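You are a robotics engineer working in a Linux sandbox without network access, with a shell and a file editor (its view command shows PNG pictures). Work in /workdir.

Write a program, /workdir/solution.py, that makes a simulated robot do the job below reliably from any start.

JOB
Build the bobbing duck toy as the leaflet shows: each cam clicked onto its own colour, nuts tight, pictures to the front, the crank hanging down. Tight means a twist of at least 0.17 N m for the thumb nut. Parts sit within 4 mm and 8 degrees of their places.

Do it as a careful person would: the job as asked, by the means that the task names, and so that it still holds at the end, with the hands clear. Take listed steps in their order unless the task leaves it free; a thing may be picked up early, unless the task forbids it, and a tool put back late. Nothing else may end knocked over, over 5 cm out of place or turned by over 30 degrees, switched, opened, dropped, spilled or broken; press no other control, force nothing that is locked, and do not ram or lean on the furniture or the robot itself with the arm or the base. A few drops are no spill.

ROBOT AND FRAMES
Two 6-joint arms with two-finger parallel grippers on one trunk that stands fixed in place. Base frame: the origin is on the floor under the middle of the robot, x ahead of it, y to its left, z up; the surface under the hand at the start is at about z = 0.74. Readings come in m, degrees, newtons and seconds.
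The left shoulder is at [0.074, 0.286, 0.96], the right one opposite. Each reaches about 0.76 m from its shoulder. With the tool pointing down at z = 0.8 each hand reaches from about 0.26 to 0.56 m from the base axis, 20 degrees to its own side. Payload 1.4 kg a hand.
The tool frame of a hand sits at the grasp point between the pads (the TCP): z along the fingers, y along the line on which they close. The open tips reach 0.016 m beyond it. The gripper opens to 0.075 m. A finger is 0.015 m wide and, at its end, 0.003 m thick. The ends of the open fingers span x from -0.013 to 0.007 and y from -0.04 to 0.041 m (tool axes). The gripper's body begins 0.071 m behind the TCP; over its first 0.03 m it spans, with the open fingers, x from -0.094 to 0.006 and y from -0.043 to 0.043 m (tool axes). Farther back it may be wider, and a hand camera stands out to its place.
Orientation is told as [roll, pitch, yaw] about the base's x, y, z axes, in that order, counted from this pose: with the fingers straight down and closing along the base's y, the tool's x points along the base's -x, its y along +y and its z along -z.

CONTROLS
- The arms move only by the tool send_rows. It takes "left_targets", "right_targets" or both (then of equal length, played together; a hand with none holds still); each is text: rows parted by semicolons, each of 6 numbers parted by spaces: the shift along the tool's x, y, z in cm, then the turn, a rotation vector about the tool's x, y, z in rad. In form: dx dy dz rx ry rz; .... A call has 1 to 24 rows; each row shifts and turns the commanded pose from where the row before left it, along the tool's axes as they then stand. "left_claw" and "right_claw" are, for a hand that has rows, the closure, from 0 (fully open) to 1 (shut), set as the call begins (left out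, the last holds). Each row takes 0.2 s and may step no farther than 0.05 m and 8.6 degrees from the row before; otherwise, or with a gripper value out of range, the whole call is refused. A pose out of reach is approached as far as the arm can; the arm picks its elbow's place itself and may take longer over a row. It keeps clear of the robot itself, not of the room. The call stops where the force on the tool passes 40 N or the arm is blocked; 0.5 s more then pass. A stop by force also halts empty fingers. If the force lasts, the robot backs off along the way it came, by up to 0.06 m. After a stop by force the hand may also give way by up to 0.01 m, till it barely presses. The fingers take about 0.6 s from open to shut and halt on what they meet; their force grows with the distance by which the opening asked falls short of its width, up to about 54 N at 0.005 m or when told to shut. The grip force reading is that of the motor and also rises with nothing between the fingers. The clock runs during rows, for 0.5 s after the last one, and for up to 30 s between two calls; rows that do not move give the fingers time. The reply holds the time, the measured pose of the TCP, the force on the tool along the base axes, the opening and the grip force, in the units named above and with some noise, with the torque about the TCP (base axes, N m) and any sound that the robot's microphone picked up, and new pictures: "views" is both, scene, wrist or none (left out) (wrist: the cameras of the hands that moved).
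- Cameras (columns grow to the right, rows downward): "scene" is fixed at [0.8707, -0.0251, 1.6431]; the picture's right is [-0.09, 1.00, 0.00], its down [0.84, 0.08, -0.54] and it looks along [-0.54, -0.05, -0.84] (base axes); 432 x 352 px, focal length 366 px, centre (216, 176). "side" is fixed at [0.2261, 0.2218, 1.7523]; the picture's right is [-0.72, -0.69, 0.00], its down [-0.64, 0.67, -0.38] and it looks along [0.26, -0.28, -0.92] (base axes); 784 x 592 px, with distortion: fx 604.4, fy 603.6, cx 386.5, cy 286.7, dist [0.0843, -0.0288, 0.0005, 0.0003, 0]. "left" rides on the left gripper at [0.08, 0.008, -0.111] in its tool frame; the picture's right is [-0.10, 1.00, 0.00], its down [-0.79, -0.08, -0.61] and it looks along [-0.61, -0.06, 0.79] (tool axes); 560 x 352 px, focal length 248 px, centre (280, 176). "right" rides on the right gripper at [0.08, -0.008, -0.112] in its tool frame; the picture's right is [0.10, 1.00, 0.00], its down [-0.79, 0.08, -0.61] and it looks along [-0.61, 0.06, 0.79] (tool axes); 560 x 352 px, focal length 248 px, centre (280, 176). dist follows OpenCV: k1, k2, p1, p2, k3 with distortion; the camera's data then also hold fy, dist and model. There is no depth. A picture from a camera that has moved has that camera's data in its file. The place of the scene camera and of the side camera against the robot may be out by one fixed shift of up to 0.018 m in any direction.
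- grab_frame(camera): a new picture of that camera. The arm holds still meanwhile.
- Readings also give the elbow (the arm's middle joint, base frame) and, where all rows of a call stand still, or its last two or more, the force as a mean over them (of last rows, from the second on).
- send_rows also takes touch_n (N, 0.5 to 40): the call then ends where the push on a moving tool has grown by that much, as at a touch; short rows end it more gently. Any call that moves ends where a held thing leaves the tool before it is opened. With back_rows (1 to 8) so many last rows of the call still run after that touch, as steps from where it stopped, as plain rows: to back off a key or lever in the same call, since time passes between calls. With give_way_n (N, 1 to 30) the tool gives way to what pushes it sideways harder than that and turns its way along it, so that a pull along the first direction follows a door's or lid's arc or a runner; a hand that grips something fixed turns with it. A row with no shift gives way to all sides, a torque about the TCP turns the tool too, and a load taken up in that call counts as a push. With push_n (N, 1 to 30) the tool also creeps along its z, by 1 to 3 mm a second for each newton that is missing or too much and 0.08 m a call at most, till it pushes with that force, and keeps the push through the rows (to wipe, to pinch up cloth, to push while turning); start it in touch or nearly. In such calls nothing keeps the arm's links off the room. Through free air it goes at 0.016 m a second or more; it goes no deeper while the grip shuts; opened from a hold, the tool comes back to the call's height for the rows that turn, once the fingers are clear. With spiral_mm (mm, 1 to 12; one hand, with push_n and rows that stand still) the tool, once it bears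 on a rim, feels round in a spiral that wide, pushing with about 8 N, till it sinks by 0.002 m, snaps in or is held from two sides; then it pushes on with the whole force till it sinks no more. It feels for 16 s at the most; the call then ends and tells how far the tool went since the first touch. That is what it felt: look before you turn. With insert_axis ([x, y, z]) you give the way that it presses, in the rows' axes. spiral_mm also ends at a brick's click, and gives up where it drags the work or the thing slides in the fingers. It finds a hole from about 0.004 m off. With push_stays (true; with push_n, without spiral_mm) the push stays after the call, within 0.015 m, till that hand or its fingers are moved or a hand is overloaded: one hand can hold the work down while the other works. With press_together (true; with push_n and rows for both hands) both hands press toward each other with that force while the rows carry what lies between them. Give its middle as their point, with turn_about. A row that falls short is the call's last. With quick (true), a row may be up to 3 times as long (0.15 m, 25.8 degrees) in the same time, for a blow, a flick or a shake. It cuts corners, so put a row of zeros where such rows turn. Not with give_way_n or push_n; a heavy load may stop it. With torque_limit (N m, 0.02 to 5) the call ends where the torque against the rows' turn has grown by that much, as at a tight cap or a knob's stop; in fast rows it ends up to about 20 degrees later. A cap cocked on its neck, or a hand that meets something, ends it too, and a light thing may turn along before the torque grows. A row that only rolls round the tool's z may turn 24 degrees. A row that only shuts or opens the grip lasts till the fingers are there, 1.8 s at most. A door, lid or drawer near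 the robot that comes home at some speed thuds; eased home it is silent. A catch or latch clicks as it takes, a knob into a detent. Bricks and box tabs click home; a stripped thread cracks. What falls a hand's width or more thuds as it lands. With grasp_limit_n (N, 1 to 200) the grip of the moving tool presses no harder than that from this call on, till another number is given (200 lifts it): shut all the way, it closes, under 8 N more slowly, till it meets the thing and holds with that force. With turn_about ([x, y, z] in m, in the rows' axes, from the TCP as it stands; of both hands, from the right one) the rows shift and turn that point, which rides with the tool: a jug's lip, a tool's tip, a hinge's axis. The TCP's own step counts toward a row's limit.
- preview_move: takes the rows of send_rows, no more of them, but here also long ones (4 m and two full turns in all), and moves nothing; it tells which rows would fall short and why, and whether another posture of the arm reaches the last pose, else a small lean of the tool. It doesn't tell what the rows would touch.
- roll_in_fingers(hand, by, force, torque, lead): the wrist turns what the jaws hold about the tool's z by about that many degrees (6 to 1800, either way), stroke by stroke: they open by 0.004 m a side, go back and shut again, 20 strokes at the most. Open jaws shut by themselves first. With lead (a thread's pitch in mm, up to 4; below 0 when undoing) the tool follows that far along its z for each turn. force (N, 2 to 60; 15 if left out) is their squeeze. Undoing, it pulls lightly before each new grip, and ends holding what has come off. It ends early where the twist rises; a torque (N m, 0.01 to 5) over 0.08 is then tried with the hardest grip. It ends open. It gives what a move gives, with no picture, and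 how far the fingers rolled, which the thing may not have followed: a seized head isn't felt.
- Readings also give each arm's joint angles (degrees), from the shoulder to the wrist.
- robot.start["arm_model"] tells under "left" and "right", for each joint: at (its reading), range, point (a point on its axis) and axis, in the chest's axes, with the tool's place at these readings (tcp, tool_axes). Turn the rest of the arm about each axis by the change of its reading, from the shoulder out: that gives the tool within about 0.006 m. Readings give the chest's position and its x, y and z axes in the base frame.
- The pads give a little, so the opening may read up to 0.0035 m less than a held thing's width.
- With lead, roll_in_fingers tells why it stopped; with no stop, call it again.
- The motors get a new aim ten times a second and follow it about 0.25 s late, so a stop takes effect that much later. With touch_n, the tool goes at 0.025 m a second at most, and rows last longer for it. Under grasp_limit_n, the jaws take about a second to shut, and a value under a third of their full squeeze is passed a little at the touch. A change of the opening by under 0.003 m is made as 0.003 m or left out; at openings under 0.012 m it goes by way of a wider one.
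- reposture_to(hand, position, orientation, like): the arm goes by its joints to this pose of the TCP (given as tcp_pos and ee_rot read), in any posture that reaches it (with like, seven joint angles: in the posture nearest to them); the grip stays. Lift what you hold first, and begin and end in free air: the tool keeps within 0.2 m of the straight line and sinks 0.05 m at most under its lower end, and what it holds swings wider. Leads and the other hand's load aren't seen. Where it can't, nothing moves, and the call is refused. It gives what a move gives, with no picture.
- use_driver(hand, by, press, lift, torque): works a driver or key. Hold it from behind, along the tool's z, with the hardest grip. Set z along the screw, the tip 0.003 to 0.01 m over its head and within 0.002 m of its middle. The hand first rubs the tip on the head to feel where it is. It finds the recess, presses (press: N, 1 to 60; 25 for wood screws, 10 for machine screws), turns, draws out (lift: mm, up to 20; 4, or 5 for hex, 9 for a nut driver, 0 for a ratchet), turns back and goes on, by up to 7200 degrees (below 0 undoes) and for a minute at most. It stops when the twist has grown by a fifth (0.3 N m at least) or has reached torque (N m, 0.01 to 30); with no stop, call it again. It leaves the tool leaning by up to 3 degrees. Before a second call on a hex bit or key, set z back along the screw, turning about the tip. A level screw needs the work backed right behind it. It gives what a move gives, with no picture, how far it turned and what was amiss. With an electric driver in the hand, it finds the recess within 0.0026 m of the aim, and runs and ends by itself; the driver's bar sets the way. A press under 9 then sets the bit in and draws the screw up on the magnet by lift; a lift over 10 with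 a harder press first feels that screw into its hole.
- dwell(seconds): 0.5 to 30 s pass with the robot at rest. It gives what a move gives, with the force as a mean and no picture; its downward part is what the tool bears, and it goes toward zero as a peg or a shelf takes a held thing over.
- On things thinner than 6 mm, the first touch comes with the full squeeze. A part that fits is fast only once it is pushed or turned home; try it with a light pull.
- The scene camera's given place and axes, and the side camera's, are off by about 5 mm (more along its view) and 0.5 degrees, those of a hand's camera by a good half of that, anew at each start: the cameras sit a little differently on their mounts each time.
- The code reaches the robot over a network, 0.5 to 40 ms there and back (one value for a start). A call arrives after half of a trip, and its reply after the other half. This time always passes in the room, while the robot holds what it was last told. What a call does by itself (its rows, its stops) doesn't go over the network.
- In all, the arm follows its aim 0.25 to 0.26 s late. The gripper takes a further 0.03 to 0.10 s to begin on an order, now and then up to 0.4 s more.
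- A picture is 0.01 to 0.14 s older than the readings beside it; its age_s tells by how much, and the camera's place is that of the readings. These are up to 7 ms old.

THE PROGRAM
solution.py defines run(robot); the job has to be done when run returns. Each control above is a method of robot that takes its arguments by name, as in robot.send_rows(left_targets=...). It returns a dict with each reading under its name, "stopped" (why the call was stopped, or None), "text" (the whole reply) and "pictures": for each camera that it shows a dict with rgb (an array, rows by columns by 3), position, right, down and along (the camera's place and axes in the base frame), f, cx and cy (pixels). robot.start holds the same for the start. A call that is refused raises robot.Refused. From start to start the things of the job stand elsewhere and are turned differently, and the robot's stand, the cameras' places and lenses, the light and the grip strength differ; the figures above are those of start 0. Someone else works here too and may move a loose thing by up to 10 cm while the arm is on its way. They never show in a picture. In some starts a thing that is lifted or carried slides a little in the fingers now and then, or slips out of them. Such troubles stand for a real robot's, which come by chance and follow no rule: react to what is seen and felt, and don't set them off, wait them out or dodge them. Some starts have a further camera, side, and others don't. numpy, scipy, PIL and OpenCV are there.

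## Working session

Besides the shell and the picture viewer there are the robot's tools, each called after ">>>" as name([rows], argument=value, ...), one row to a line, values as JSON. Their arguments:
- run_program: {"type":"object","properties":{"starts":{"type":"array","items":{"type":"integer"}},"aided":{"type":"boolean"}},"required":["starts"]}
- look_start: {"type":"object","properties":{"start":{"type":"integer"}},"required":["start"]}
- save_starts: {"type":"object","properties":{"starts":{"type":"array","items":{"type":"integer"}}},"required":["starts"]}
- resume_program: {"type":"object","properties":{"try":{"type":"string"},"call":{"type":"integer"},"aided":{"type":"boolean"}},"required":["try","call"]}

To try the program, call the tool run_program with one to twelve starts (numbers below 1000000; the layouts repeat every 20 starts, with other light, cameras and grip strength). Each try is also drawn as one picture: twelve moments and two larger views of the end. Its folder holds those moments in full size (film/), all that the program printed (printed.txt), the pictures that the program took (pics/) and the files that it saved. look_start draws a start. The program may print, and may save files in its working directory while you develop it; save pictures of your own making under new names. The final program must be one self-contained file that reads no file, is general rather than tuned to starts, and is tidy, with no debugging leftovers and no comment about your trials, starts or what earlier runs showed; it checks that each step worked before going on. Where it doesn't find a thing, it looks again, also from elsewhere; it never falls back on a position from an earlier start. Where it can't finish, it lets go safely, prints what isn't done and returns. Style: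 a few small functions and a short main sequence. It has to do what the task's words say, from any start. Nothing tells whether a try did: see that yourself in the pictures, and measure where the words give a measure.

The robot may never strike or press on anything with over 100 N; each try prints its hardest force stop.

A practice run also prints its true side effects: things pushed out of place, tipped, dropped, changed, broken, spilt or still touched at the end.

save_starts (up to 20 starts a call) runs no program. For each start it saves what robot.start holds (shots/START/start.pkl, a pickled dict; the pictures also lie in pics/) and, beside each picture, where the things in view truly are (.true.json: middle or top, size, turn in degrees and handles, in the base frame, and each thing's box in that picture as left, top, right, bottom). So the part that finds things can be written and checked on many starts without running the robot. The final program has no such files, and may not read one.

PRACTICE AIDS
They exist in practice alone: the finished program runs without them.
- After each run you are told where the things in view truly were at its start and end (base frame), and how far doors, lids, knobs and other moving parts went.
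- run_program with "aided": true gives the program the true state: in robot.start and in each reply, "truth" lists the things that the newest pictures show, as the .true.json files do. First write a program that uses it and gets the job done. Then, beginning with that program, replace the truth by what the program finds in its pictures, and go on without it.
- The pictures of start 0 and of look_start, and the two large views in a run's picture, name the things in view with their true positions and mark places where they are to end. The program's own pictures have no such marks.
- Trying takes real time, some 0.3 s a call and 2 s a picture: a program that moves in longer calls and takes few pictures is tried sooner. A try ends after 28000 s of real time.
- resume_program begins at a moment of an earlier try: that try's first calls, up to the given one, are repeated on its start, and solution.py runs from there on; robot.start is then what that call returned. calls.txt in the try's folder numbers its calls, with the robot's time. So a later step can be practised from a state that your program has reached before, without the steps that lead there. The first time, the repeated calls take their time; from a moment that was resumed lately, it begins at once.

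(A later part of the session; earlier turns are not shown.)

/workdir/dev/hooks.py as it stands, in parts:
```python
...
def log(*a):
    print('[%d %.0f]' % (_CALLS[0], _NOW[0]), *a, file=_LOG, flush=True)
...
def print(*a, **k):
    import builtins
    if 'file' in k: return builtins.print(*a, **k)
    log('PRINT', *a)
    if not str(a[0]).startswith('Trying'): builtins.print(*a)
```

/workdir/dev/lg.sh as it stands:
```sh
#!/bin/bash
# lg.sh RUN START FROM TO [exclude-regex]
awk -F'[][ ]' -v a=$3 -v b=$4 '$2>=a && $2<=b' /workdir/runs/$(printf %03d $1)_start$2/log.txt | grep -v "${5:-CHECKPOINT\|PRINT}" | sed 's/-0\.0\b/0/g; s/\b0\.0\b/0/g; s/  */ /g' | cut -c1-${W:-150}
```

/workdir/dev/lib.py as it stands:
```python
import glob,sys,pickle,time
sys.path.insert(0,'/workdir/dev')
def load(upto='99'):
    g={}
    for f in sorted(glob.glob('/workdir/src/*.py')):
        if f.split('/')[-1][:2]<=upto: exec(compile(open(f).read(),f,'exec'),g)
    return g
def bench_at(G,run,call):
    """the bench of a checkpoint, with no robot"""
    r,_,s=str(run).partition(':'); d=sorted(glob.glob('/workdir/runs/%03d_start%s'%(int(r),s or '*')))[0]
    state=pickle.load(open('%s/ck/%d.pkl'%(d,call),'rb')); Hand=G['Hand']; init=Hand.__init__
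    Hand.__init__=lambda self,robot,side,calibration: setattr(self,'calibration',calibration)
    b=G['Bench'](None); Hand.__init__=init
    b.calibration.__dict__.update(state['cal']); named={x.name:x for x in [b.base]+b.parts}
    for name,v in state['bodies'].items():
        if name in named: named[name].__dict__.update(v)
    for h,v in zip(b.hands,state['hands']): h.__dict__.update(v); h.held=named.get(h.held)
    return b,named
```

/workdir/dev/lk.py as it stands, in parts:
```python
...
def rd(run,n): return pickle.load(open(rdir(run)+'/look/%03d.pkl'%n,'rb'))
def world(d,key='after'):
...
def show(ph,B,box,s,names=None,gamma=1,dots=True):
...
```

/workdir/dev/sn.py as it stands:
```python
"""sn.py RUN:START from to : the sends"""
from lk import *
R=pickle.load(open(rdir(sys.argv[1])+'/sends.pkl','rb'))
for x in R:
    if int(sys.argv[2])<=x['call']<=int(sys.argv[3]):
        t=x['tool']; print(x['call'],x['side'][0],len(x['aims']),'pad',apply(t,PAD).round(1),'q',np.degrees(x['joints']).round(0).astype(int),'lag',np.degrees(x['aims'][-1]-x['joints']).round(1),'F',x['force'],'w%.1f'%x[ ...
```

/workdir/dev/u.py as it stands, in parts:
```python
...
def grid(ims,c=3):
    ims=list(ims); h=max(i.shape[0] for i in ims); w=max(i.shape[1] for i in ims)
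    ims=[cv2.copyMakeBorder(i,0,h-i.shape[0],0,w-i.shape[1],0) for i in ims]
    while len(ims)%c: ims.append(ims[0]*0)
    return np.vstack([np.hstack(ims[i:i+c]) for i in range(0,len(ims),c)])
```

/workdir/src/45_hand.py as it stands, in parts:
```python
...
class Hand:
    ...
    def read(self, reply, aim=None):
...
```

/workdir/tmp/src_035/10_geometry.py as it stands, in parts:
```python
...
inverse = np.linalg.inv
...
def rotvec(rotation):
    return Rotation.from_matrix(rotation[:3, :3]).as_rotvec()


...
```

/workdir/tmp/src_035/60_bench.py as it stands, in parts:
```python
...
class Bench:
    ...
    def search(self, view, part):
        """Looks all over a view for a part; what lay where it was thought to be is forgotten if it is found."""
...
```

```bash
cd /workdir && W=170 dev/lg.sh 36 10 800 960 | head -90
```

```text
[800 1285] press 4 ((0, 0, 0),) (-1.7 -0.7 0.4 | -0.3 0.5 0) -> (-2.3 -0.6 -1.2 | -0.2 0.6 0.1) [-2.9, -2.2, 2.4]
[800 1285] slide_in -> True (-2.3 -0.6 -1.2 | -0.2 0.6 0.1)
[804 1290] LOOK 118 r (-0.1 -0.3 -0.3 | 0 0.1 0) 1.00/170 0.99/219 0.79/33 
[804 1290] fit blue cam's rod ok 0.84/56 (-0.2 0.2 0 | 0.1 0.4 -0.6) s1
[804 1290] DONE blue cam's rod (-0.9 0.1 -1.3 | -0.1 0.5 -0.1)
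[804 1290] take red cam's duck right w17 lean 20 leeway 24
[807 1297] LOOK 119 r (1.2 -0.7 0.4 | 0 -0.1 0) 1.00/750 0.91/163 0.00/0 
[807 1297] fit red cam's duck ok 0.77/86 (-0.3 0.4 0 | 0 0 -1.7) s1
[809 1300] LOOK 120 r (0.1 -0.4 0.4 | 0 0 -0.1) 1.00/761 0.99/141 0.00/0 
[809 1300] fit red cam's duck ok 0.92/80 (0 -0.6 0 | 0.1 0 -0.2) s1
[815 1307] take -> width 16.3/16.3 grasp off (0.3 0 0 | 0 0 0)
[815 1307] put red cam's duck -> red cam's rod (0 0 65.5 | 0 0 0)
[818 1317] LOOK 121 r (-0.9 0.1 -1.4 | -0.3 0.2 -0.1) 1.00/414 1.00/168 1.00/55 base(0.8 -0.6 0 | 0 0 0.1) 
[818 1317] fit red cam's duck ok 0.80/49 (0 0.2 0.2 | 0.4 0 0) s1
[818 1317] fit red cam's rod ok 0.76/54 (0.1 -0.7 0 | -1.5 0.3 1.7) s1
[820 1319] LOOK 122 r (0.1 0.1 0.4 | 0 -0.1 0) 0.99/449 0.99/166 1.00/58 
[820 1319] fit red cam's duck ok 0.80/49 (0 0.1 0.2 | 0.4 0 0.1) s1
[820 1319] fit red cam's rod ok 0.74/41 (0.5 0.2 0 | 0.3 -0.6 2.0) s1
[823 1322] slide_in [0. 0.] from (0.7 0.4 14.3 | 0 -0.1 0.1)
[825 1324] press 2 () (2.8 1.6 14.0 | 0.6 -1.1 0) -> (5.2 3.0 13.9 | 1.2 -2.1 0) [4.1, 2.6, 5.7]
[825 1324] slide_in -> False (5.2 3.0 13.9 | 1.2 -2.1 0)
[827 1326] LOOK 123 r (-0.3 0.1 0.1 | 0 0 0) 0.99/447 0.99/176 0.95/57 
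[827 1326] fit red cam's duck ok 0.78/49 (0 0.2 0.2 | 0.4 0 0.1) s1
[827 1326] fit red cam's rod ok 0.83/42 (0.2 0 0 | -0.1 0.4 2.8) s1
[833 1331] slide_in [0. 0.] from (-0.1 0 14.6 | -0.1 0 0.1)
[835 1334] press 2 () (2.3 1.6 14.1 | 0.5 -0.9 0.1) -> (3.8 2.0 11.0 | 0.6 -1.4 0) [3.0, 2.4, 4.9]
[835 1334] slide_in -> False (3.8 2.0 11.0 | 0.6 -1.4 0)
[837 1336] LOOK 124 r (-0.1 0.3 -0.1 | 0 0 0) 1.00/452 0.99/175 1.00/54 
[837 1336] fit red cam's duck ok 0.76/50 (0 0.2 0.2 | 0.4 0.1 0.1) s1
[837 1336] fit red cam's rod ok 0.87/40 (-1.3 -0.2 0 | -0.4 3.0 1.5) s2
[843 1341] slide_in [0. 0.] from (0 -0.4 11.4 | -0.1 0.2 0)
[845 1343] press 2 () (1.2 0.2 11.6 | 0.2 -0.5 0) -> (-0.3 -0.7 4.1 | 0.2 -0.5 -0.1) [5.8, 3.4, 2.4]
[847 1346] press 8 ((0, 0, 0),) (0 -0.7 0.6 | 0.2 -0.4 -0.1) -> (0 -1.1 0.2 | 0.1 -0.4 -0.2) [-2.2, -2.5, 7.4]
[847 1346] slide_in -> True (0 -1.1 0.2 | 0.1 -0.4 -0.2)
[851 1349] LOOK 125 r (0.4 -0.3 0.2 | 0 -0.1 -0.1) 0.99/467 0.99/168 1.00/32 
[851 1349] fit red cam's duck ok 0.78/63 (-0.3 -0.2 0.1 | 1.0 0.1 0) s1
[851 1349] NOT HOME red cam's duck (0.4 0.5 -0.5 | 0 1.3 8.2)
[851 1349] take red cam's duck right w17 lean 40 leeway 13
[855 1361] LOOK 126 r (-0.6 0.1 -0.8 | -0.1 0 0.1) 0.97/720 1.00/247 0.98/47 
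[855 1361] fit red cam's duck ok 0.78/78 (0 0.2 0 | 0 0 -0.7) s0
[857 1364] LOOK 127 r (-0.1 0.3 0.5 | 0.1 -0.1 0.1) 0.98/755 1.00/235 0.98/46 
[857 1364] fit red cam's duck ok 0.84/99 (-0.1 0.2 0 | 0 0 -0.1) s0
[860 1368] take -> width 16.0/16.0 grasp off (-0.5 0 0.7 | 0 0 0)
[860 1368] put red cam's duck -> red cam's rod (0 0 65.5 | 0 0 0)
[862 1371] LOOK 128 r (0.6 -0.8 -0.3 | 0 0 -0.1) 0.97/778 1.00/230 1.00/49 
[862 1371] fit red cam's duck ok 0.77/74 (-0.1 0.5 0.4 | 0.2 0 0) s1
[862 1371] fit red cam's rod NO 0.00/0 (0 0 0 | 0 0 0) s0
[864 1374] LOOK 129 r (0.1 -0.3 0 | 0 0 -0.1) 0.97/800 1.00/238 1.00/59 
[864 1374] fit red cam's duck ok 0.70/75 (-0.1 0.5 0.4 | 0.2 -0.1 0) s1
[864 1374] fit red cam's rod NO 0.00/0 (0 0 0 | 0 0 0) s0
[867 1376] slide_in [0. 0.] from (-0.2 -0.3 14.4 | -0.1 0.2 0)
[869 1379] press 2 () (2.0 1.7 14.1 | 0.8 -0.6 0.1) -> (3.4 3.7 13.9 | 1.8 -1.2 0.2) [3.3, 0.3, 5.0]
[869 1379] slide_in -> False (3.4 3.7 13.9 | 1.8 -1.2 0.2)
[871 1380] LOOK 130 r (-0.3 0.1 -0.4 | 0 0.1 0) 0.98/816 0.98/262 1.00/50 
[871 1380] fit red cam's duck ok 0.79/75 (-0.1 0.4 0.4 | 0.2 -0.1 0) s1
[871 1380] fit red cam's rod NO 0.00/0 (0 0 0 | 0 0 0) s0
[874 1383] slide_in [0. 0.] from (0.6 -0.6 15.6 | 0 -0.2 -0.1)
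[876 1386] press 2 () (1.9 1.6 10.8 | 0.8 -0.9 0) -> (3.1 2.5 10.2 | 1.4 -1.3 0) [-0.9, -1.4, 3.4]
[876 1386] slide_in -> False (3.1 2.5 10.2 | 1.4 -1.3 0)
[878 1388] LOOK 131 r (0.1 -0.1 -0.2 | 0 0 0) 0.97/810 1.00/241 1.00/49 
[878 1388] fit red cam's duck ok 0.78/74 (-0.1 0.5 0.4 | 0.2 0 0) s1
[878 1388] fit red cam's rod NO 0.00/0 (0 0 0 | 0 0 0) s0
[881 1391] slide_in [0. 0.] from (0.1 -0.5 15.5 | 0 -0.1 0)
[883 1393] press 2 () (1.7 0.7 10.8 | 0.4 -0.4 -0.1) -> (3.0 2.3 10.3 | 1.2 -0.9 -0.1) [1.8, 0.4, 3.7]
[883 1393] slide_in -> False (3.0 2.3 10.3 | 1.2 -0.9 -0.1)
[885 1396] LOOK 132 r (0.1 -0.2 -0.1 | 0 0 0) 0.97/798 0.99/245 1.00/47 
[885 1396] fit red cam's duck ok 0.77/74 (-0.1 0.5 0.5 | 0.2 0 0) s1
[885 1396] fit red cam's rod NO 0.00/0 (0 0 0 | 0 0 0) s0
[891 1400] slide_in [0. 0.8] from (-1.0 0.5 13.8 | 0 0.4 0.1)
[893 1403] press 2 () (1.4 1.0 10.7 | 0.1 -0.4 0) -> (2.3 2.4 9.9 | 0.8 -0.8 0) [-4.5, -1.4, 3.2]
[895 1406] press 8 ((0, 0, 0),) (2.3 5.2 10.2 | 2.2 -1.1 0.1) -> (2.9 5.1 9.3 | 2.3 -1.6 0.1) [1.4, -1.2, 10.6]
[896 1407] press 8 ((0, 1.5, 0),) (2.9 5.1 9.3 | 2.3 -1.6 0.1) -> (2.6 3.9 8.4 | 2.4 -0.8 -0.1) [-5.9, -2.5, 9.8]
[897 1408] press 8 ((0, -1.5, 0),) (2.6 3.9 8.4 | 2.4 -0.8 -0.1) -> (2.8 4.0 7.9 | 2.6 -2.3 -0.1) [2.3, -0.4, 10.5]
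[898 1410] press 8 ((1.5, 0, 0),) (2.8 4.0 7.9 | 2.6 -2.3 -0.1) -> (2.2 3.8 7.0 | 4.7 -2.0 -0.5) [1.3, -0.6, 9.3]
[899 1411] press 8 ((-1.5, 0, 0),) (2.2 3.8 7.0 | 4.7 -2.0 -0.5) -> (0.9 0.9 2.3 | 3.2 -1.4 -0.7) [-1.9, -1.9, 6.6]
[900 1412] press 15 ((0, 0, 0),) (0.9 0.9 2.3 | 3.2 -1.4 -0.7) -> (-0.9 0.3 0 | 2.7 -1.0 -0.8) [0.4, -0.1, 16.3]
[900 1412] slide_in -> True (-0.9 0.3 0 | 2.7 -1.0 -0.8)
[904 1418] LOOK 133 r (-0.1 -0.1 0.1 | 0 0.1 0) 0.96/736 1.00/265 0.92/49 
[904 1418] fit red cam's duck ok 0.84/62 (0.2 0.1 0.5 | -0.1 0.5 -0.7) s1
[904 1418] NOT HOME red cam's duck (-0.3 2.3 -0.2 | 1.7 1.6 6.8)
[904 1418] take red cam's duck right w31 lean 29 leeway 12
[907 1425] LOOK 134 r (-0.8 1.8 0.7 | 0.4 0 0.1) 0.96/211 0.97/312 1.00/19 base(-0.9 0.8 0 | 0 0 0.2) 
[907 1425] fit red cam's duck ok 0.86/102 (-1.2 0 0 | -0.1 -0.1 1.7) s1
[909 1428] LOOK 135 r (0.1 -0.1 -0.3 | 0 0.1 0) 0.97/127 0.99/285 0.74/23 
[909 1428] fit red cam's duck ok 0.91/105 (0.6 -1.9 0 | -0.1 0 -2.4) s2
[909 1428] fit red cam's duck ok 0.91/98 (1.2 -2.3 -0.5 | -1.5 0.3 -4.1) s1
[909 1428] search red cam's duck none 0.7s
[909 1428] TROUBLE the red cam's duck is not where it was
[911 1433] LOOK 136 r (0.1 0.2 0.2 | 0 0 0.1) 0.97/188 0.99/379 0.83/23 
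[911 1433] search red cam's duck none 0.1s
```

```bash
cd /workdir/dev && python3 lk.py 36:10 125,127,133,134,135,136 "red cam's duck"; python3 -c "
import cv2; im=cv2.imread('/workdir/tmp/a.png'); print(im.shape); cv2.imwrite('/workdir/tmp/a.png',cv2.resize(im,None,fx=.7,fy=.7,interpolation=cv2.INTER_AREA))"; ls /workdir/runs/036_start10
```

```text
(432, 1080, 3)
calls.txt
ck
film
film.png
log.txt
look
pics
printed.txt
sends.pkl
solution.pyTraceback (most recent call last):
  File "/workdir/dev/lk.py", line 34, in <module>
    else: box=box_of(ph,B[sys.argv[3] if len(sys.argv)>3 else d['subjects'][0][0]],16); s=min(500/(box[2]-box[0]),500/(box[3]-box[1]))
                        ~^^^^^^^^^^^^^^^^^^^^^^^^^^^^^^^^^^^^^^^^^^^^^^^^^^^^^^^^^
KeyError: "red cam's duck"
```

View /workdir/tmp/a.png

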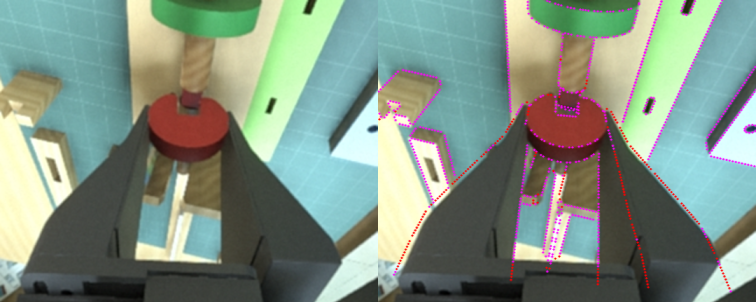

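```bash
cd /workdir/dev && python3 lk.py 36:10 122,125,127,133,134,135 "red cam's duck"; python3 -c "
import cv2; im=cv2.imread('/workdir/tmp/a.png'); print(im.shape); cv2.imwrite('/workdir/tmp/a.png',cv2.resize(im,None,fx=.7,fy=.7,interpolation=cv2.INTER_AREA))"
```

```text
(1000, 1500, 3)
```

View /workdir/tmp/a.png

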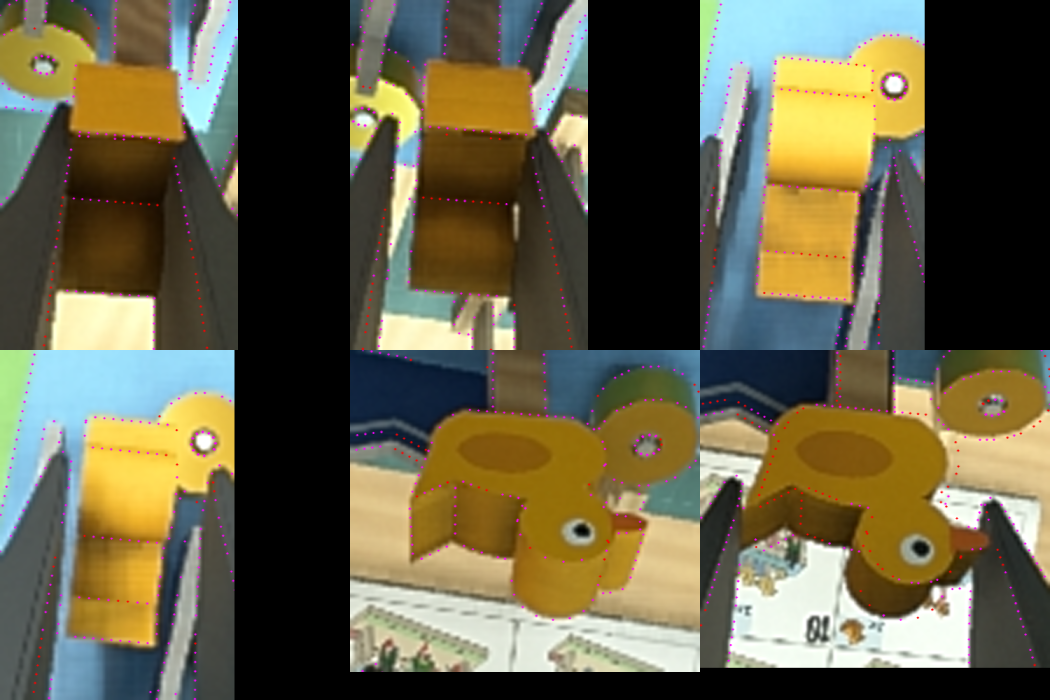

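```bash
cd /workdir && W=170 dev/lg.sh 36 13 790 870 | head -70
```

```text
[792 1290] LOOK 118 r (0.3 1.1 0.6 | 0.1 -0.2 0.1) 0.98/813 0.97/133 0.99/126 
[792 1290] fit green cam's duck ok 0.84/86 (0.5 -0.5 0 | 0.1 0 -0.3) s1
[795 1294] LOOK 119 r (-0.2 0.1 0.2 | 0 0 0) 0.98/865 0.89/96 0.97/103 
[795 1294] fit green cam's duck NO 0.25/71 (0 0 0 | 0 0 0) s0
[795 1294] fit green cam's duck NO 0.34/77 (0 0 0 | 0 0 0) s0
[795 1294] search green cam's duck (-43.6 -204.9 8.5 | -17.3 88.5 17.7) 0.9s
[795 1294] TROUBLE the green cam's duck is not where it was
[795 1294] take green cam's duck right w31 lean 0 leeway 23
[798 1312] LOOK 120 r (1.3 -0.2 -1.1 | 0.3 0 0) 0.96/979 0.85/107 1.00/249 
[798 1312] fit green cam's duck ok 0.92/86 (-2.5 -0.2 0 | 0 -0.1 -3.9) s2
[800 1315] LOOK 121 r (0.1 0.2 0.3 | 0 0 0.1) 0.94/903 0.71/90 1.00/219 
[800 1315] fit green cam's duck ok 0.93/98 (-0.1 0 0 | 0 -0.1 -0.3) s0
[806 1322] take -> width 29.9/29.9 grasp off (3.8 0 -0.8 | 0 0 0)
[806 1322] put green cam's duck -> mat (-86.7 -180.5 8.5 | -69.3 69.3 69.3)
[808 1327] LOOK 122 r (-1.2 -0.1 0 | 0.1 0.1 -0.1) 0.94/809 1.00/24 0.93/72 
[808 1327] fit green cam's duck NO 0.10/53 (0 0 0 | 0 0 0) s0
[808 1327] fit green cam's duck NO 0.40/53 (0 0 0 | 0 0 0) s0
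[811 1331] LOOK 123 r (0.2 0 0.2 | 0 0 0) 0.93/810 1.00/18 0.96/72 
[811 1331] fit green cam's duck NO 0.21/53 (0 0 0 | 0 0 0) s0
[811 1331] fit green cam's duck NO 0.41/51 (0 0 0 | 0 0 0) s0
[817 1337] slide_in [0. 0.] from (-2.6 0.3 -0.7 | -0.1 0 0)
[819 1339] press 8 ((0, 0, 0),) (-0.3 -1.7 1.4 | -0.1 -0.3 -0.5) -> (0.2 -1.6 1.6 | -0.1 -0.4 -0.5) [1.4, 0.1, 6.3]
[819 1339] slide_in -> True (0.2 -1.6 1.6 | -0.1 -0.4 -0.5)
[823 1343] LOOK 124 r (0.1 -0.7 -0.3 | -0.1 0 -0.1) 0.95/841 0.90/39 0.86/80 
[823 1343] fit green cam's duck ok 0.94/74 (3.1 4.0 0 | 0 -0.1 15.9) s5
[823 1343] NOT HOME green cam's duck (-84.6 -176.9 -126.6 | -80.8 60.4 80.6)
[823 1343] take green cam's duck right w31 lean 30 leeway 24
[826 1349] LOOK 125 r (0.8 1.3 -0.9 | 0.2 -0.1 0.1) 0.96/725 1.00/4 0.92/78 
[826 1349] fit green cam's duck ok 0.93/64 (0.4 0.6 0 | 0 0 1.0) s1
[828 1351] LOOK 126 r (0.1 -0.2 -0.1 | 0 0 0) 0.95/676 0.00/0 0.91/101 
[828 1351] fit green cam's duck ok 0.93/68 (0 0 0 | 0 0 0.2) s0
[831 1355] TROUBLE the green cam's duck was missed
[831 1355] take green cam's duck right w31 lean 30 leeway 24
[834 1359] LOOK 127 r (-0.2 -0.3 -0.3 | 0 0 -0.1) 0.95/720 1.00/3 0.93/81 
[834 1359] fit green cam's duck ok 0.93/63 (1.6 0 0 | 0 0 -1.2) s1
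[837 1362] LOOK 128 r (0 0.2 0.3 | 0 0 0.1) 0.94/703 0.00/0 0.92/83 
[837 1362] fit green cam's duck ok 0.93/69 (0 0 0 | 0 0 0) s0
[843 1369] take -> width 29.6/29.6 grasp off (6.0 0 -3.7 | 0 1.1 0)
[843 1369] put green cam's duck -> green cam's rod (0 0 65.5 | 0 0 0)
[846 1376] LOOK 129 r (-0.9 -0.3 -1.9 | -0.2 0.2 0.1) 1.00/1 0.84/32 1.00/6 
[846 1376] fit green cam's duck NO 0.28/35 (0 0 0 | 0 0 0) s0
[846 1376] fit green cam's duck NO 0.45/39 (0 0 0 | 0 0 0) s0
[846 1376] fit green cam's duck NO 0.40/47 (0 0 0 | 0 0 0) s0
[846 1376] fit green cam's duck NO 0.48/56 (0 0 0 | 0 0 0) s0
[846 1376] fit green cam's duck NO 0.48/56 (0 0 0 | 0 0 0) s0
[846 1376] fit green cam's duck NO 0.48/55 (0 0 0 | 0 0 0) s0
[846 1376] fit green cam's duck ok 0.55/69 (-11.9 -0.1 -7.8 | -0.5 -28.5 0.8) s4
[846 1376] fit green cam's duck NO 0.52/59 (0 0 0 | 0 0 0) s0
[846 1376] fit green cam's duck NO 0.41/74 (0 0 0 | 0 0 0) s0
[846 1376] fit green cam's duck NO 0.40/85 (0 0 0 | 0 0 0) s0
[846 1376] fit green cam's duck ok 0.56/49 (12.3 -0.3 -10.4 | -0.3 21.6 0) s4
[846 1376] fit green cam's duck NO 0.51/122 (0 0 0 | 0 0 0) s0
[846 1376] fit green cam's duck NO 0.42/117 (0 0 0 | 0 0 0) s0
[846 1376] fit green cam's duck ok 0.58/71 (0.3 -0.2 1.2 | 0.1 -14.9 0.2) s2
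[846 1376] fit green cam's duck ok 0.58/83 (2.3 -0.1 3.5 | 0.3 5.8 0.2) s1
[846 1376] fit green cam's duck ok 0.55/69 (3.4 0.1 8.7 | 0.1 10.7 0) s2
[846 1376] fit green cam's duck ok 0.57/86 (0.4 0 13.5 | 0 16.2 -0.2) s2
[846 1376] fit green cam's duck ok 0.61/140 (-12.8 0.3 -11.9 | 0.4 -14.7 0.5) s4
[846 1376] fit green cam's duck NO 0.44/50 (0 0 0 | 0 0 0) s0
[846 1376] fit green cam's duck NO 0.53/84 (0 0 0 | 0 0 0) s0
[846 1376] fit green cam's duck NO 0.48/81 (0 0 0 | 0 0 0) s0
[846 1376] fit green cam's duck ok 0.57/64 (-4.4 -0.4 -3.7 | -0.3 21.7 -1.1) s2
[846 1376] fit green cam's duck NO 0.44/57 (0 0 0 | 0 0 0) s0
[846 1376] fit green cam's duck NO 0.31/59 (0 0 0 | 0 0 0) s0
[846 1376] fit green cam's duck NO 0.42/54 (0 0 0 | 0 0 0) s0
[846 1376] fit green cam's duck NO 0.50/53 (0 0 0 | 0 0 0) s0
[846 1376] TROUBLE the green cam's duck is not seen between the fingers
[846 1376] put green cam's duck -> green cam's rod (0 0 65.5 | 0 0 0)
[848 1387] LOOK 130 r (0.1 0 0.3 | 0 0 0) 1.00/1 0.84/32 1.00/6 
[848 1387] fit green cam's duck NO 0.28/35 (0 0 0 | 0 0 0) s0
```

```bash
cd /workdir && W=170 dev/lg.sh 36 16 700 780 "CHECKPOINT\|PRINT\|none" | head -70
```

```text
[703 1180] LOOK 105 r (-0.2 0.3 -0.2 | 0 0.1 0) 0.98/515 0.99/340 0.99/209 
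[703 1180] fit blue cam's rod ok 0.90/43 (1.2 -0.2 0 | -0.6 -2.6 -0.2) s1
[703 1180] DONE blue cam's rod (0.5 -0.1 -1.8 | -0.8 -2.9 -0.1)
[703 1180] take red cam's duck right w31 lean 10 leeway 31
[706 1187] LOOK 106 r (0.5 -0.3 -0.5 | -0.2 0 -0.2) 0.98/627 0.90/88 1.00/49 base(-0.1 -0.6 0 | 0 0 -0.1) 
[706 1187] fit red cam's duck ok 0.94/101 (-0.1 0 0 | 0 0 -0.6) s0
[708 1190] LOOK 107 r (0.6 0.8 0.8 | -0.1 -0.1 0.2) 0.96/594 0.82/87 0.88/33 
[708 1190] fit red cam's duck NO 0.33/102 (0 0 0 | 0 0 0) s0
[708 1190] fit red cam's duck NO 0.40/104 (0 0 0 | 0 0 0) s0
[708 1190] TROUBLE the red cam's duck is not where it was
[710 1195] LOOK 108 r (-0.3 -0.4 -0.9 | -0.1 0.1 -0.1) 0.96/668 0.99/116 1.00/80 
[712 1200] LOOK 109 r (0 0.3 0.2 | -0.1 -0.2 0) 0.96/961 0.95/119 1.00/26 
[714 1207] LOOK 110 r (-0.5 -0.3 0.2 | 0 0 0) 0.97/376 1.00/151 0.00/0 
[716 1212] LOOK 111 r (0.4 -0.4 -0.2 | 0.1 0.1 0) 0.95/790 0.89/66 1.00/201 
[718 1216] LOOK 112 r (-0.2 0.4 0.1 | 0.1 0 0.1) 0.95/665 0.99/97 0.99/183 
[720 1220] LOOK 113 r (0.2 -0.6 0.4 | 0 0.1 0.1) 0.95/999 0.98/49 1.00/282 
[722 1227] LOOK 114 r (0.6 0.2 -0.7 | -0.1 -0.1 -0.1) 0.96/737 0.90/70 0.99/135 
[724 1230] LOOK 115 r (-0.2 0.6 0.2 | 0 0 0) 0.96/684 0.97/97 1.00/86 
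[726 1236] LOOK 116 r (-0.5 -0.2 0.5 | 0 0 0) 0.97/636 0.98/223 0.94/47 
[729 1246] LOOK 117 l (0.3 0.3 0.7 | 0 0.2 -0.2) 0.96/771 1.00/351 0.98/336 
[731 1251] LOOK 118 l (0.9 1.1 -0.6 | 0.1 0 0.3) 0.94/480 0.99/314 0.83/24 base(-0.6 -0.1 0 | 0 0 0) 
[734 1261] LOOK 119 r (0 -0.4 -0.2 | 0 0 -0.1) 0.98/566 1.00/186 1.00/43 base(0.7 -0.5 0 | 0 0 0.1) 
[737 1269] LOOK 120 l (0.9 -0.1 0.4 | 0.1 -0.1 -0.2) 0.96/636 0.99/335 1.00/217 base(-0.2 1.2 0 | 0 0 -0.1) 
[739 1272] LOOK 121 l (0 -0.1 -0.1 | 0 0 0) 0.95/520 1.00/450 0.98/197 
[741 1276] LOOK 122 l (0.1 0.2 -0.1 | 0 0.1 0.1) 0.94/767 0.99/407 0.99/289 
[743 1282] LOOK 123 l (0.5 -0.3 -0.1 | 0.1 -0.1 -0.1) 0.95/543 0.99/348 0.99/144 
[745 1287] LOOK 124 l (-0.3 -0.1 -0.2 | 0 0 0) 0.95/424 1.00/481 0.99/100 
[747 1291] LOOK 125 l (-0.3 0.6 0.5 | 0 0 0.1) 0.92/489 0.98/449 0.99/111 base(0.2 -0.5 0 | 0 0 0.1) 
[749 1295] LOOK 126 l (-0.3 0 0.1 | 0 0.1 -0.2) 0.95/710 0.99/461 0.99/324 
[751 1299] LOOK 127 l (0.3 0.3 -0.4 | 0.1 0 0) 0.94/472 0.99/312 0.88/26 base(-0.6 -0.3 0 | 0 0 0) 
[753 1304] LOOK 128 l (0.2 0.3 -0.2 | 0 0 0.1) 0.95/448 1.00/353 1.00/40 base(0.7 1.1 0 | 0 0 -0.1) 
[753 1304] TROUBLE the red cam's duck was not found
[756 1311] LOOK 129 r (0.3 0.4 0 | -0.1 -0.1 0.1) 0.95/664 0.99/113 1.00/83 base(-0.2 -1.5 0 | 0 0 0.2) 
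[758 1316] LOOK 130 r (-0.3 0.4 0.3 | -0.1 0 -0.1) 0.97/978 0.97/120 1.00/23 
[760 1323] LOOK 131 r (-0.3 -0.5 0.4 | 0.1 0 -0.1) 0.97/376 1.00/151 0.00/0 
[760 1323] search red cam's duck (-34.5 -331.0 1.0 | 0.5 0 -177.8) 0.6s
[760 1323] take red cam's duck right w17 lean 0 leeway 31
[763 1337] LOOK 132 r (0.3 -1.1 0 | 0 0 0) 1.00/686 1.00/128 0.00/0 
[763 1337] fit red cam's duck ok 0.75/78 (-0.3 -0.7 0 | -0.1 0 0.5) s1
[765 1340] LOOK 133 r (0.3 -0.4 0.2 | 0.1 0 0) 1.00/750 0.89/81 0.00/0 
[765 1340] fit red cam's duck ok 0.77/94 (0 -0.3 0 | 0 0 -0.3) s0
[769 1345] take -> width 16.2/16.2 grasp off (-0.6 0 0 | 0 -0.2 0)
[769 1345] put red cam's duck -> mat (30.0 -283.3 0 | 0 0 0)
[772 1354] LOOK 134 r (-1.3 2.2 -0.4 | 0 -0.1 0) 0.99/917 1.00/189 0.81/16 
[772 1354] fit red cam's duck NO 0.51/67 (0 0 0 | 0 0 0) s0
[772 1354] fit red cam's duck ok 0.62/61 (0.1 3.8 -0.2 | 15.6 0 0.1) s2
[772 1354] TROUBLE the red cam's duck has slid in the fingers
[772 1354] put red cam's duck -> mat (-93.3 -165.0 0 | 0 0 -90.0)
[774 1370] LOOK 135 r (2.3 0 -0.6 | 0.2 -0.2 0.2) 0.99/1145 1.00/15 1.00/232 
[774 1370] fit red cam's duck NO 0.54/63 (0 0 0 | 0 0 0) s0
[774 1370] fit red cam's duck ok 0.61/74 (-11.2 -0.1 0.1 | -0.2 23.4 0.1) s4
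[774 1370] TROUBLE the red cam's duck has slid in the fingers
[774 1370] put red cam's duck -> mat (30.0 -283.3 0 | 0 0 0)
[776 1387] LOOK 136 r (-2.4 0.8 0.3 | -0.3 0.2 -0.1) 1.00/857 1.00/176 0.89/19 
[776 1387] fit red cam's duck NO 0.37/73 (0 0 0 | 0 0 0) s0
[776 1387] fit red cam's duck ok 0.65/44 (0.2 3.8 6.2 | -11.0 0 0.3) s3
[776 1387] TROUBLE the red cam's duck has slid in the fingers
[776 1387] put red cam's duck -> mat (61.6 -167.8 0 | 0 0 30.0)
[778 1401] LOOK 137 r (0.2 -0.5 0 | 0 -0.1 -0.1) 0.97/786 0.95/196 0.96/26 base(0.8 -0.1 0 | 0 0 -0.1) 
[778 1401] fit red cam's duck NO 0.45/48 (0 0 0 | 0 0 0) s0
[778 1401] fit red cam's duck NO 0.59/65 (0 0 0 | 0 0 0) s0
[778 1401] fit red cam's duck NO 0.50/57 (0 0 0 | 0 0 0) s0
[778 1401] fit red cam's duck ok 0.59/65 (-1.7 3.0 -1.5 | 10.7 6.0 0.1) s1
[778 1401] fit red cam's duck ok 0.58/67 (-1.2 2.0 -2.0 | 4.7 2.7 -0.1) s1
[778 1401] fit red cam's duck ok 0.58/67 (-0.3 0.4 -3.5 | -7.9 -4.5 -0.2) s1
[778 1401] fit red cam's duck ok 0.56/67 (-3.2 5.6 3.4 | 9.0 5.1 0) s2
[778 1401] fit red cam's duck NO 0.49/56 (0 0 0 | 0 0 0) s0
[778 1401] fit red cam's duck NO 0.49/56 (0 0 0 | 0 0 0) s0
[778 1401] fit red cam's duck ok 0.60/72 (0 0 0.6 | 1.7 0.9 -0.1) s0
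[778 1401] fit red cam's duck ok 0.62/71 (0.6 -1.2 6.3 | 0.5 0.1 -0.2) s1
```

```bash
cd /workdir/dev && cat > t21.py <<'E'
from lk import *
ims=[]
for run,n,box in [('36:13',118,None),('36:13',119,None),('36:13',122,(200,120,360,280)),('36:13',128,(200,120,360,280)),('36:13',129,(200,120,360,280)),('36:16',106,None),('36:16',107,None),('36:16',131,None),('36:16',133,(200,120,360,280)),('36:16',134,(200,120,360,280))]:
    d=rd(run,n); ph,B=world(d)
    im=show(ph,B,box or (0,0,560,352),2 if box else 320/352,names=[k for k in B if 'duck' in k]); ims.append(im)
a=[i for i in ims if i.shape[1]>330]; b=[i for i in ims if i.shape[1]<=330]
cv2.imwrite('/workdir/tmp/a.png',grid(a,3)); cv2.imwrite('/workdir/tmp/b.png',grid(b,5))
E
python3 t21.py
```

```text
(no output)
```

View /workdir/tmp/a.png

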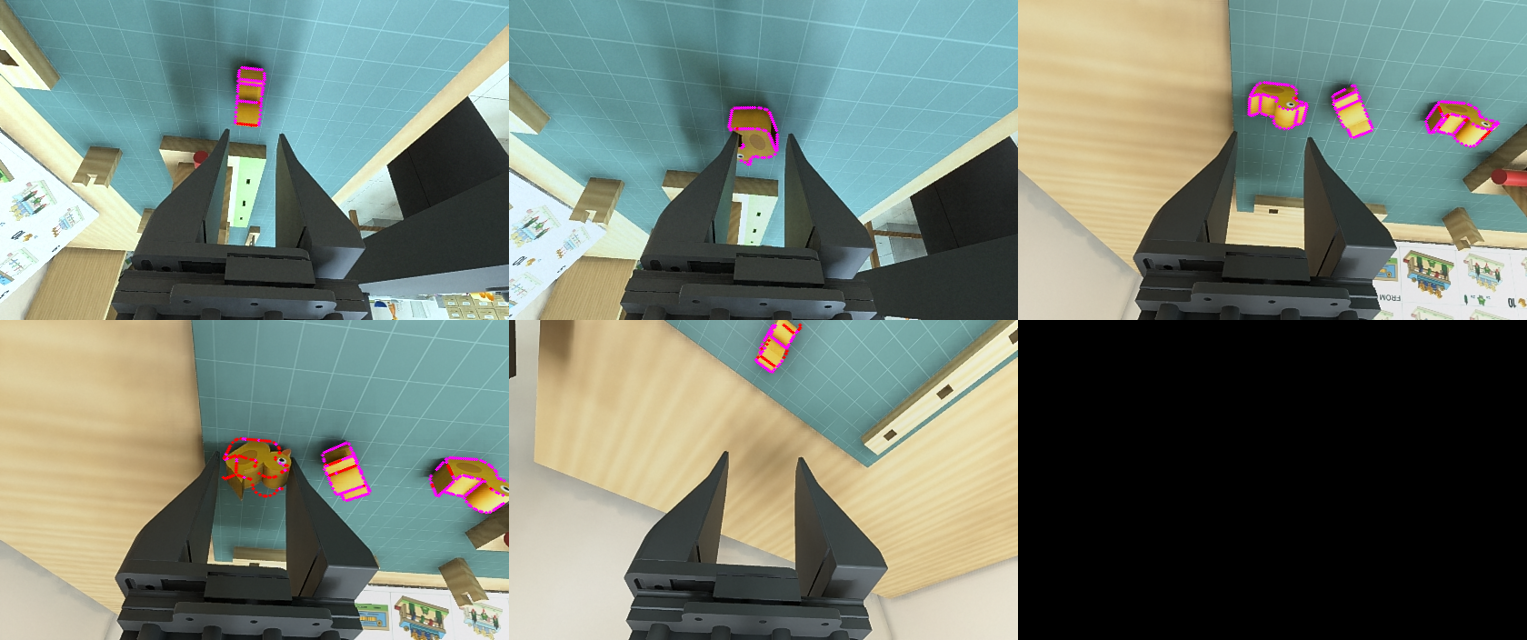

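View /workdir/tmp/b.png

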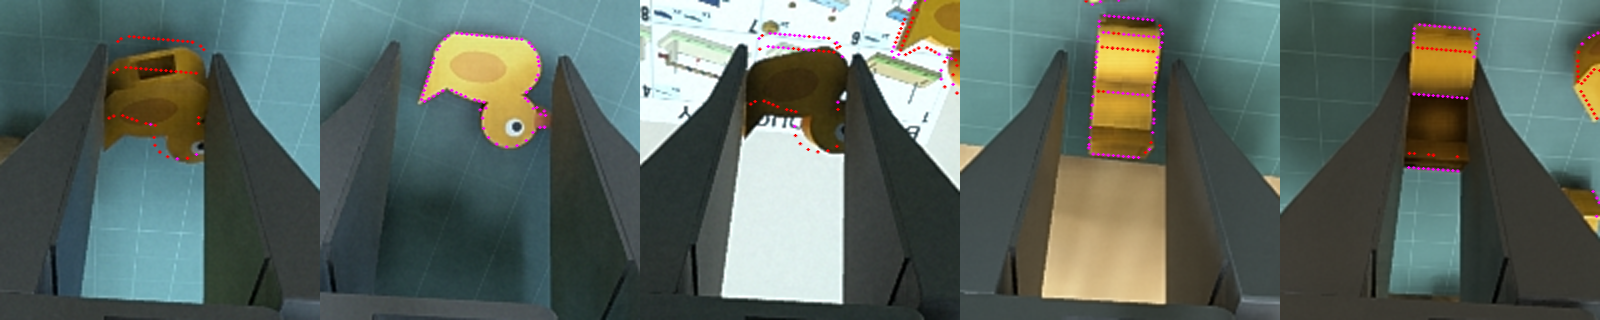

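```bash
cd /workdir && W=170 dev/lg.sh 36 13 786 792; cd dev; python3 sn.py 36:13 788 796; python3 - <<'E'
from lk import *
for n in (118,119):
    d=rd('36:13',n); print({k:v[:3,3].round(1) for k,v in d['after'].items() if 'duck' in k}, np.degrees(rotvec(d['after']["green cam's duck"])).round(0))
    print((d['camera_after']@inverse(d['mount'])).round(2))
E
```

```text
[789 1283] LOOK 117 r (0.3 -0.5 -0.1 | 0 0 0) 0.99/399 1.00/206 0.96/47 
[789 1283] fit red cam's duck ok 0.92/80 (0.5 0.7 1.4 | 1.1 0.6 0) s2
[789 1283] DONE red cam's duck (1.0 -0.2 0.5 | 1.4 3.4 5.4)
[789 1283] take green cam's duck right w17 lean 20 leeway 28
[792 1290] LOOK 118 r (0.3 1.1 0.6 | 0.1 -0.2 0.1) 0.98/813 0.97/133 0.99/126 
[792 1290] fit green cam's duck ok 0.84/86 (0.5 -0.5 0 | 0.1 0 -0.3) s1
788 r 9 pad [  5.7  45.2 202.1] q [42 49 38 79 16 46] lag [ 0.1 -0.3  1.3 -0.6 -0.3  0. ] F [-4.5, -2.8, -2.8] w22.3 
789 r 1 pad [  5.7  45.2 202.1] q [42 49 38 79 16 46] lag [ 0.1 -0.3  1.3 -0.6 -0.3  0. ] F [-3.5, -2.9, -1.7] w22.3 
790 r 3 pad [  7.3  45.9 203.1] q [42 49 36 80 16 46] lag [ 0.2 -1.7  3.2 -1.9 -0.3  0.1] F [2.5, 0.3, 2.1] w31.3 
791 r 19 pad [ -40.8 -202.1   57.9] q [ 14  16 124  32  17  72] lag [-0.2 -0.1  0.4 -0.9  0.1  0.1] F [0.2, 0.6, 0.4] w31.3 
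792 r 1 pad [ -40.8 -202.1   57.9] q [ 14  16 124  32  17  72] lag [-0.2 -0.1  0.4 -0.9  0.1  0.1] F [0.7, -0.1, 0.1] w31.3 
793 r 1 pad [ -40.3 -203.6   57.4] q [ 14  17 124  32  17  72] lag [-0.3  0.4  0.2 -0.8  0.3 -0. ] F [-2.2, 0.4, 0.8] w31.3 
794 r 6 pad [ -37.1 -203.4   18. ] q [ 14  22 127  21  18  71] lag [-0.2  0.8  0.1  0.5  0.3 -0.1] F [-0.2, 0.1, 1.1] w31.3 
795 r 1 pad [ -37.7 -203.5   18. ] q [ 14  22 127  21  18  71] lag [-0.2  0.8  0.1  0.4  0.3 -0.1] F [0.0, 0.2, 0.5] w31.3 
796 r 3 pad [ -44.4 -205.3   17.1] q [ 14  22 129  21  17  71] lag [ 0.1 -0.5  0.4 -1.1 -0.1  0.1] F [1.9, 0.0, -1.6] w45.2 
{"red cam's duck": array([  3.6,  46.3, 144.3]), "green cam's duck": array([ -35.1, -202.1,    1. ]), "blue cam's duck": array([ -35. , -345.1,    0. ])} [ 0. -0.  0.]
[[   0.02   -1.      0.    -40.46]
 [  -0.94   -0.01    0.34 -204.07]
 [  -0.34   -0.01   -0.94   66.95]
 [   0.      0.      0.      1.  ]]
{"red cam's duck": array([  3.6,  46.3, 144.3]), "blue cam's duck": array([ -35. , -345.1,    0. ]), "green cam's duck": array([ -43.6, -204.9,    8.5])} [-17.  89.  18.]
[[   0.01   -1.      0.02  -38.05]
 [  -0.94   -0.      0.34 -206.51]
 [  -0.34   -0.02   -0.94   26.66]
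 [   0.      0.      0.      1.  ]]
```

```bash
cd /workdir/dev && python3 - <<'E'
from lk import *
for d in sorted(glob.glob('/workdir/runs/036_*')):
    S=[]
    for f in sorted(glob.glob(d+'/ck/*.pkl'),key=lambda f:int(f.split('/')[-1][:-4])):
        s=pickle.load(open(f,'rb')); S.append([np.degrees(h['sag']) for h in s['hands']])
    S=np.array(S)
    print(d[-8:],'median L',np.median(S[:,0],0),'R',np.median(S[:,1],0),'max',np.abs(S).max((0,1)), 'off',np.degrees(s['cal']['offsets']['left']).round(1),np.degrees(s['cal']['offsets']['right']).round(1))
E
```

```text
6_start1 median L [ 0.   -0.08  0.   -0.14  0.06  0.67] R [ 0.    0.19 -0.28 -0.    0.    0.2 ] max [0.33 0.94 1.05 0.8  0.52 0.86] off [ 0.   1.1 -0.2  6.3 -0.4  2.3] [ 0.   1.4 -0.3 -2.9 -1.  -0.1]
_start10 median L [ 0.13 -0.32  0.1  -0.19 -0.05  0.47] R [ 0.03  0.    0.   -0.   -0.05  0.24] max [0.2  0.58 0.38 0.67 0.27 0.74] off [-0.1  1.1 -0.1 -1.1  0.5 -2.6] [ 0.   0.8 -0.3  1.4  1.  -3. ]
_start13 median L [-0.1   0.04 -0.38  0.13  0.   -0.05] R [ 0.09 -0.36  0.57 -0.67 -0.22  0.  ] max [0.16 1.09 1.77 1.31 0.44 0.18] off [ 0.1  0.6  0.8 -3.5 -2.6  3.3] [-0.8  1.  -0.1  3.6  2.4  4.8]
_start16 median L [-0.15  0.    0.36 -0.16  0.18  0.23] R [ 0.   -0.04  0.    0.   -0.08 -0.1 ] max [0.28 0.76 0.81 0.55 0.23 0.39] off [-0.1  0.8 -0.3  0.1  1.4 -0.4] [ 0.6  0.3  0.6  0.7 -1.4 -0. ]
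6_start7 median L [-0.02 -0.07 -0.   -0.04  0.02  0.31] R [ 0.03 -0.09 -0.02 -0.03  0.04  0.1 ] max [0.21 0.35 0.33 0.25 0.27 0.49] off [ 0.1  0.3  0.8  2.1  0.9 -2.3] [ 0.7  1.  -0.1  2.3 -0.8  2. ]
6_start9 median L [ 0.05 -0.08 -0.17 -0.11  0.09 -0.04] R [ 0.    0.    0.   -0.21  0.01  0.11] max [0.66 2.04 0.43 3.82 1.93 0.48] off [-0.4  0.5 -0.1 -3.5 -0.   1.9] [-0.3  0.7  0.1  0.1 -0.9 -0.5]
```

```bash
cd /workdir && python3 - <<'E'
import glob,re
for d in sorted(glob.glob('runs/03[1-6]_start*')):
    try: L=open(d+'/log.txt').read().split('\n')
    except: continue
    out=[]
    for i,l in enumerate(L):
        m=re.search(r'\] put (.*) -> ',l)
        if m and 'take ->' in L[i-1]:
            name=m.group(1)
            for k in L[i+1:i+4]:
                if 'fit '+name in k:
                    v=re.search(r'\((.*) \| (.*)\) s(\d+)',k); a=[float(x) for x in v.group(1).split()]; b=[float(x) for x in v.group(2).split()]
                    if 'NO' in k or max(map(abs,a))>0.9 or max(map(abs,b))>1.5: out.append(k.replace('   fit',''))
                    break
    print(d,sum('take ->' in l for l in L)); print(*['   '+o for o in out[:7]],sep='\n')
E
```

```text
runs/031_start0 9

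runs/032_start0 8

runs/033_start0 1

runs/034_start0 1

runs/035_start0 10
   [24 62]  right cheek ok 0.93/215 (0.9 -1.0 0.7 | -0.9 -0.6 -0.0) s3
   [53 102]  left cheek ok 0.88/189 (0.6 1.4 -0.0 | 1.5 -0.3 0.1) s3
   [78 142]  crank shaft ok 0.89/210 (0.0 0.3 1.0 | 0.0 -0.1 0.3) s2
   [571 864]  left nut NO 0.54/47 (0.0 0.0 0.0 | 0.0 0.0 0.0) s0
runs/035_start1 9
   [24 58]  right cheek ok 0.83/202 (0.1 -1.0 0.6 | -1.0 -0.0 -0.1) s2
   [50 96]  left cheek ok 0.80/167 (-0.1 -1.3 1.1 | -0.5 0.2 -0.1) s3
runs/035_start10 9
   [75 122]  left cheek ok 0.87/194 (0.9 1.1 0.4 | 1.2 -0.6 -0.1) s3
runs/035_start7 6

runs/036_start1 19
   [22 59]  right cheek ok 0.86/181 (0.4 -1.7 1.0 | -1.1 -0.3 -0.0) s3
   [279 467]  red cam ok 0.88/68 (-0.0 0.5 1.0 | 0.1 -0.5 -0.0) s2
   [793 1310]  navy wave NO 0.50/121 (0.0 0.0 0.0 | 0.0 0.0 0.0) s0
runs/036_start10 16
   [24 61]  right cheek ok 0.89/210 (0.6 -1.1 0.4 | -1.0 -0.4 0.0) s2
   [54 103]  left cheek ok 0.89/199 (0.7 -1.5 0.2 | -1.3 -0.4 -0.1) s3
   [762 1234]  green cam's rod ok 0.81/68 (-1.5 -0.1 -0.0 | -0.0 1.2 0.1) s2
runs/036_start13 17
   [52 102]  left cheek ok 0.81/171 (0.4 -1.3 0.5 | -1.2 -0.2 -0.1) s2
   [606 1061]  red cam's rod ok 0.84/80 (-0.0 1.5 0.4 | 0.9 0.0 -0.0) s2
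   [808 1327]  green cam's duck NO 0.10/53 (0.0 0.0 0.0 | 0.0 0.0 0.0) s0
   [846 1376]  green cam's duck NO 0.28/35 (0.0 0.0 0.0 | 0.0 0.0 0.0) s0
runs/036_start16 15
   [23 60]  right cheek ok 0.87/152 (0.4 1.0 0.2 | 1.3 -0.3 0.1) s2
   [105 181]  blue cam ok 0.89/75 (0.0 1.0 0.6 | -0.4 -0.6 -0.0) s2
   [772 1354]  red cam's duck NO 0.51/67 (0.0 0.0 0.0 | 0.0 0.0 0.0) s0
runs/036_start7 19
   [24 64]  right cheek ok 0.94/198 (0.2 1.1 0.5 | 0.9 -0.0 -0.0) s2
   [80 154]  crank shaft ok 0.86/187 (0.0 0.5 1.0 | 0.4 0.5 0.1) s2
runs/036_start9 7
   [23 62]  right cheek ok 0.86/201 (-0.5 -1.0 0.7 | -0.9 0.6 0.1) s2
   [77 127]  left cheek ok 0.90/160 (0.4 -1.2 0.6 | -0.8 -0.2 -0.0) s2
```

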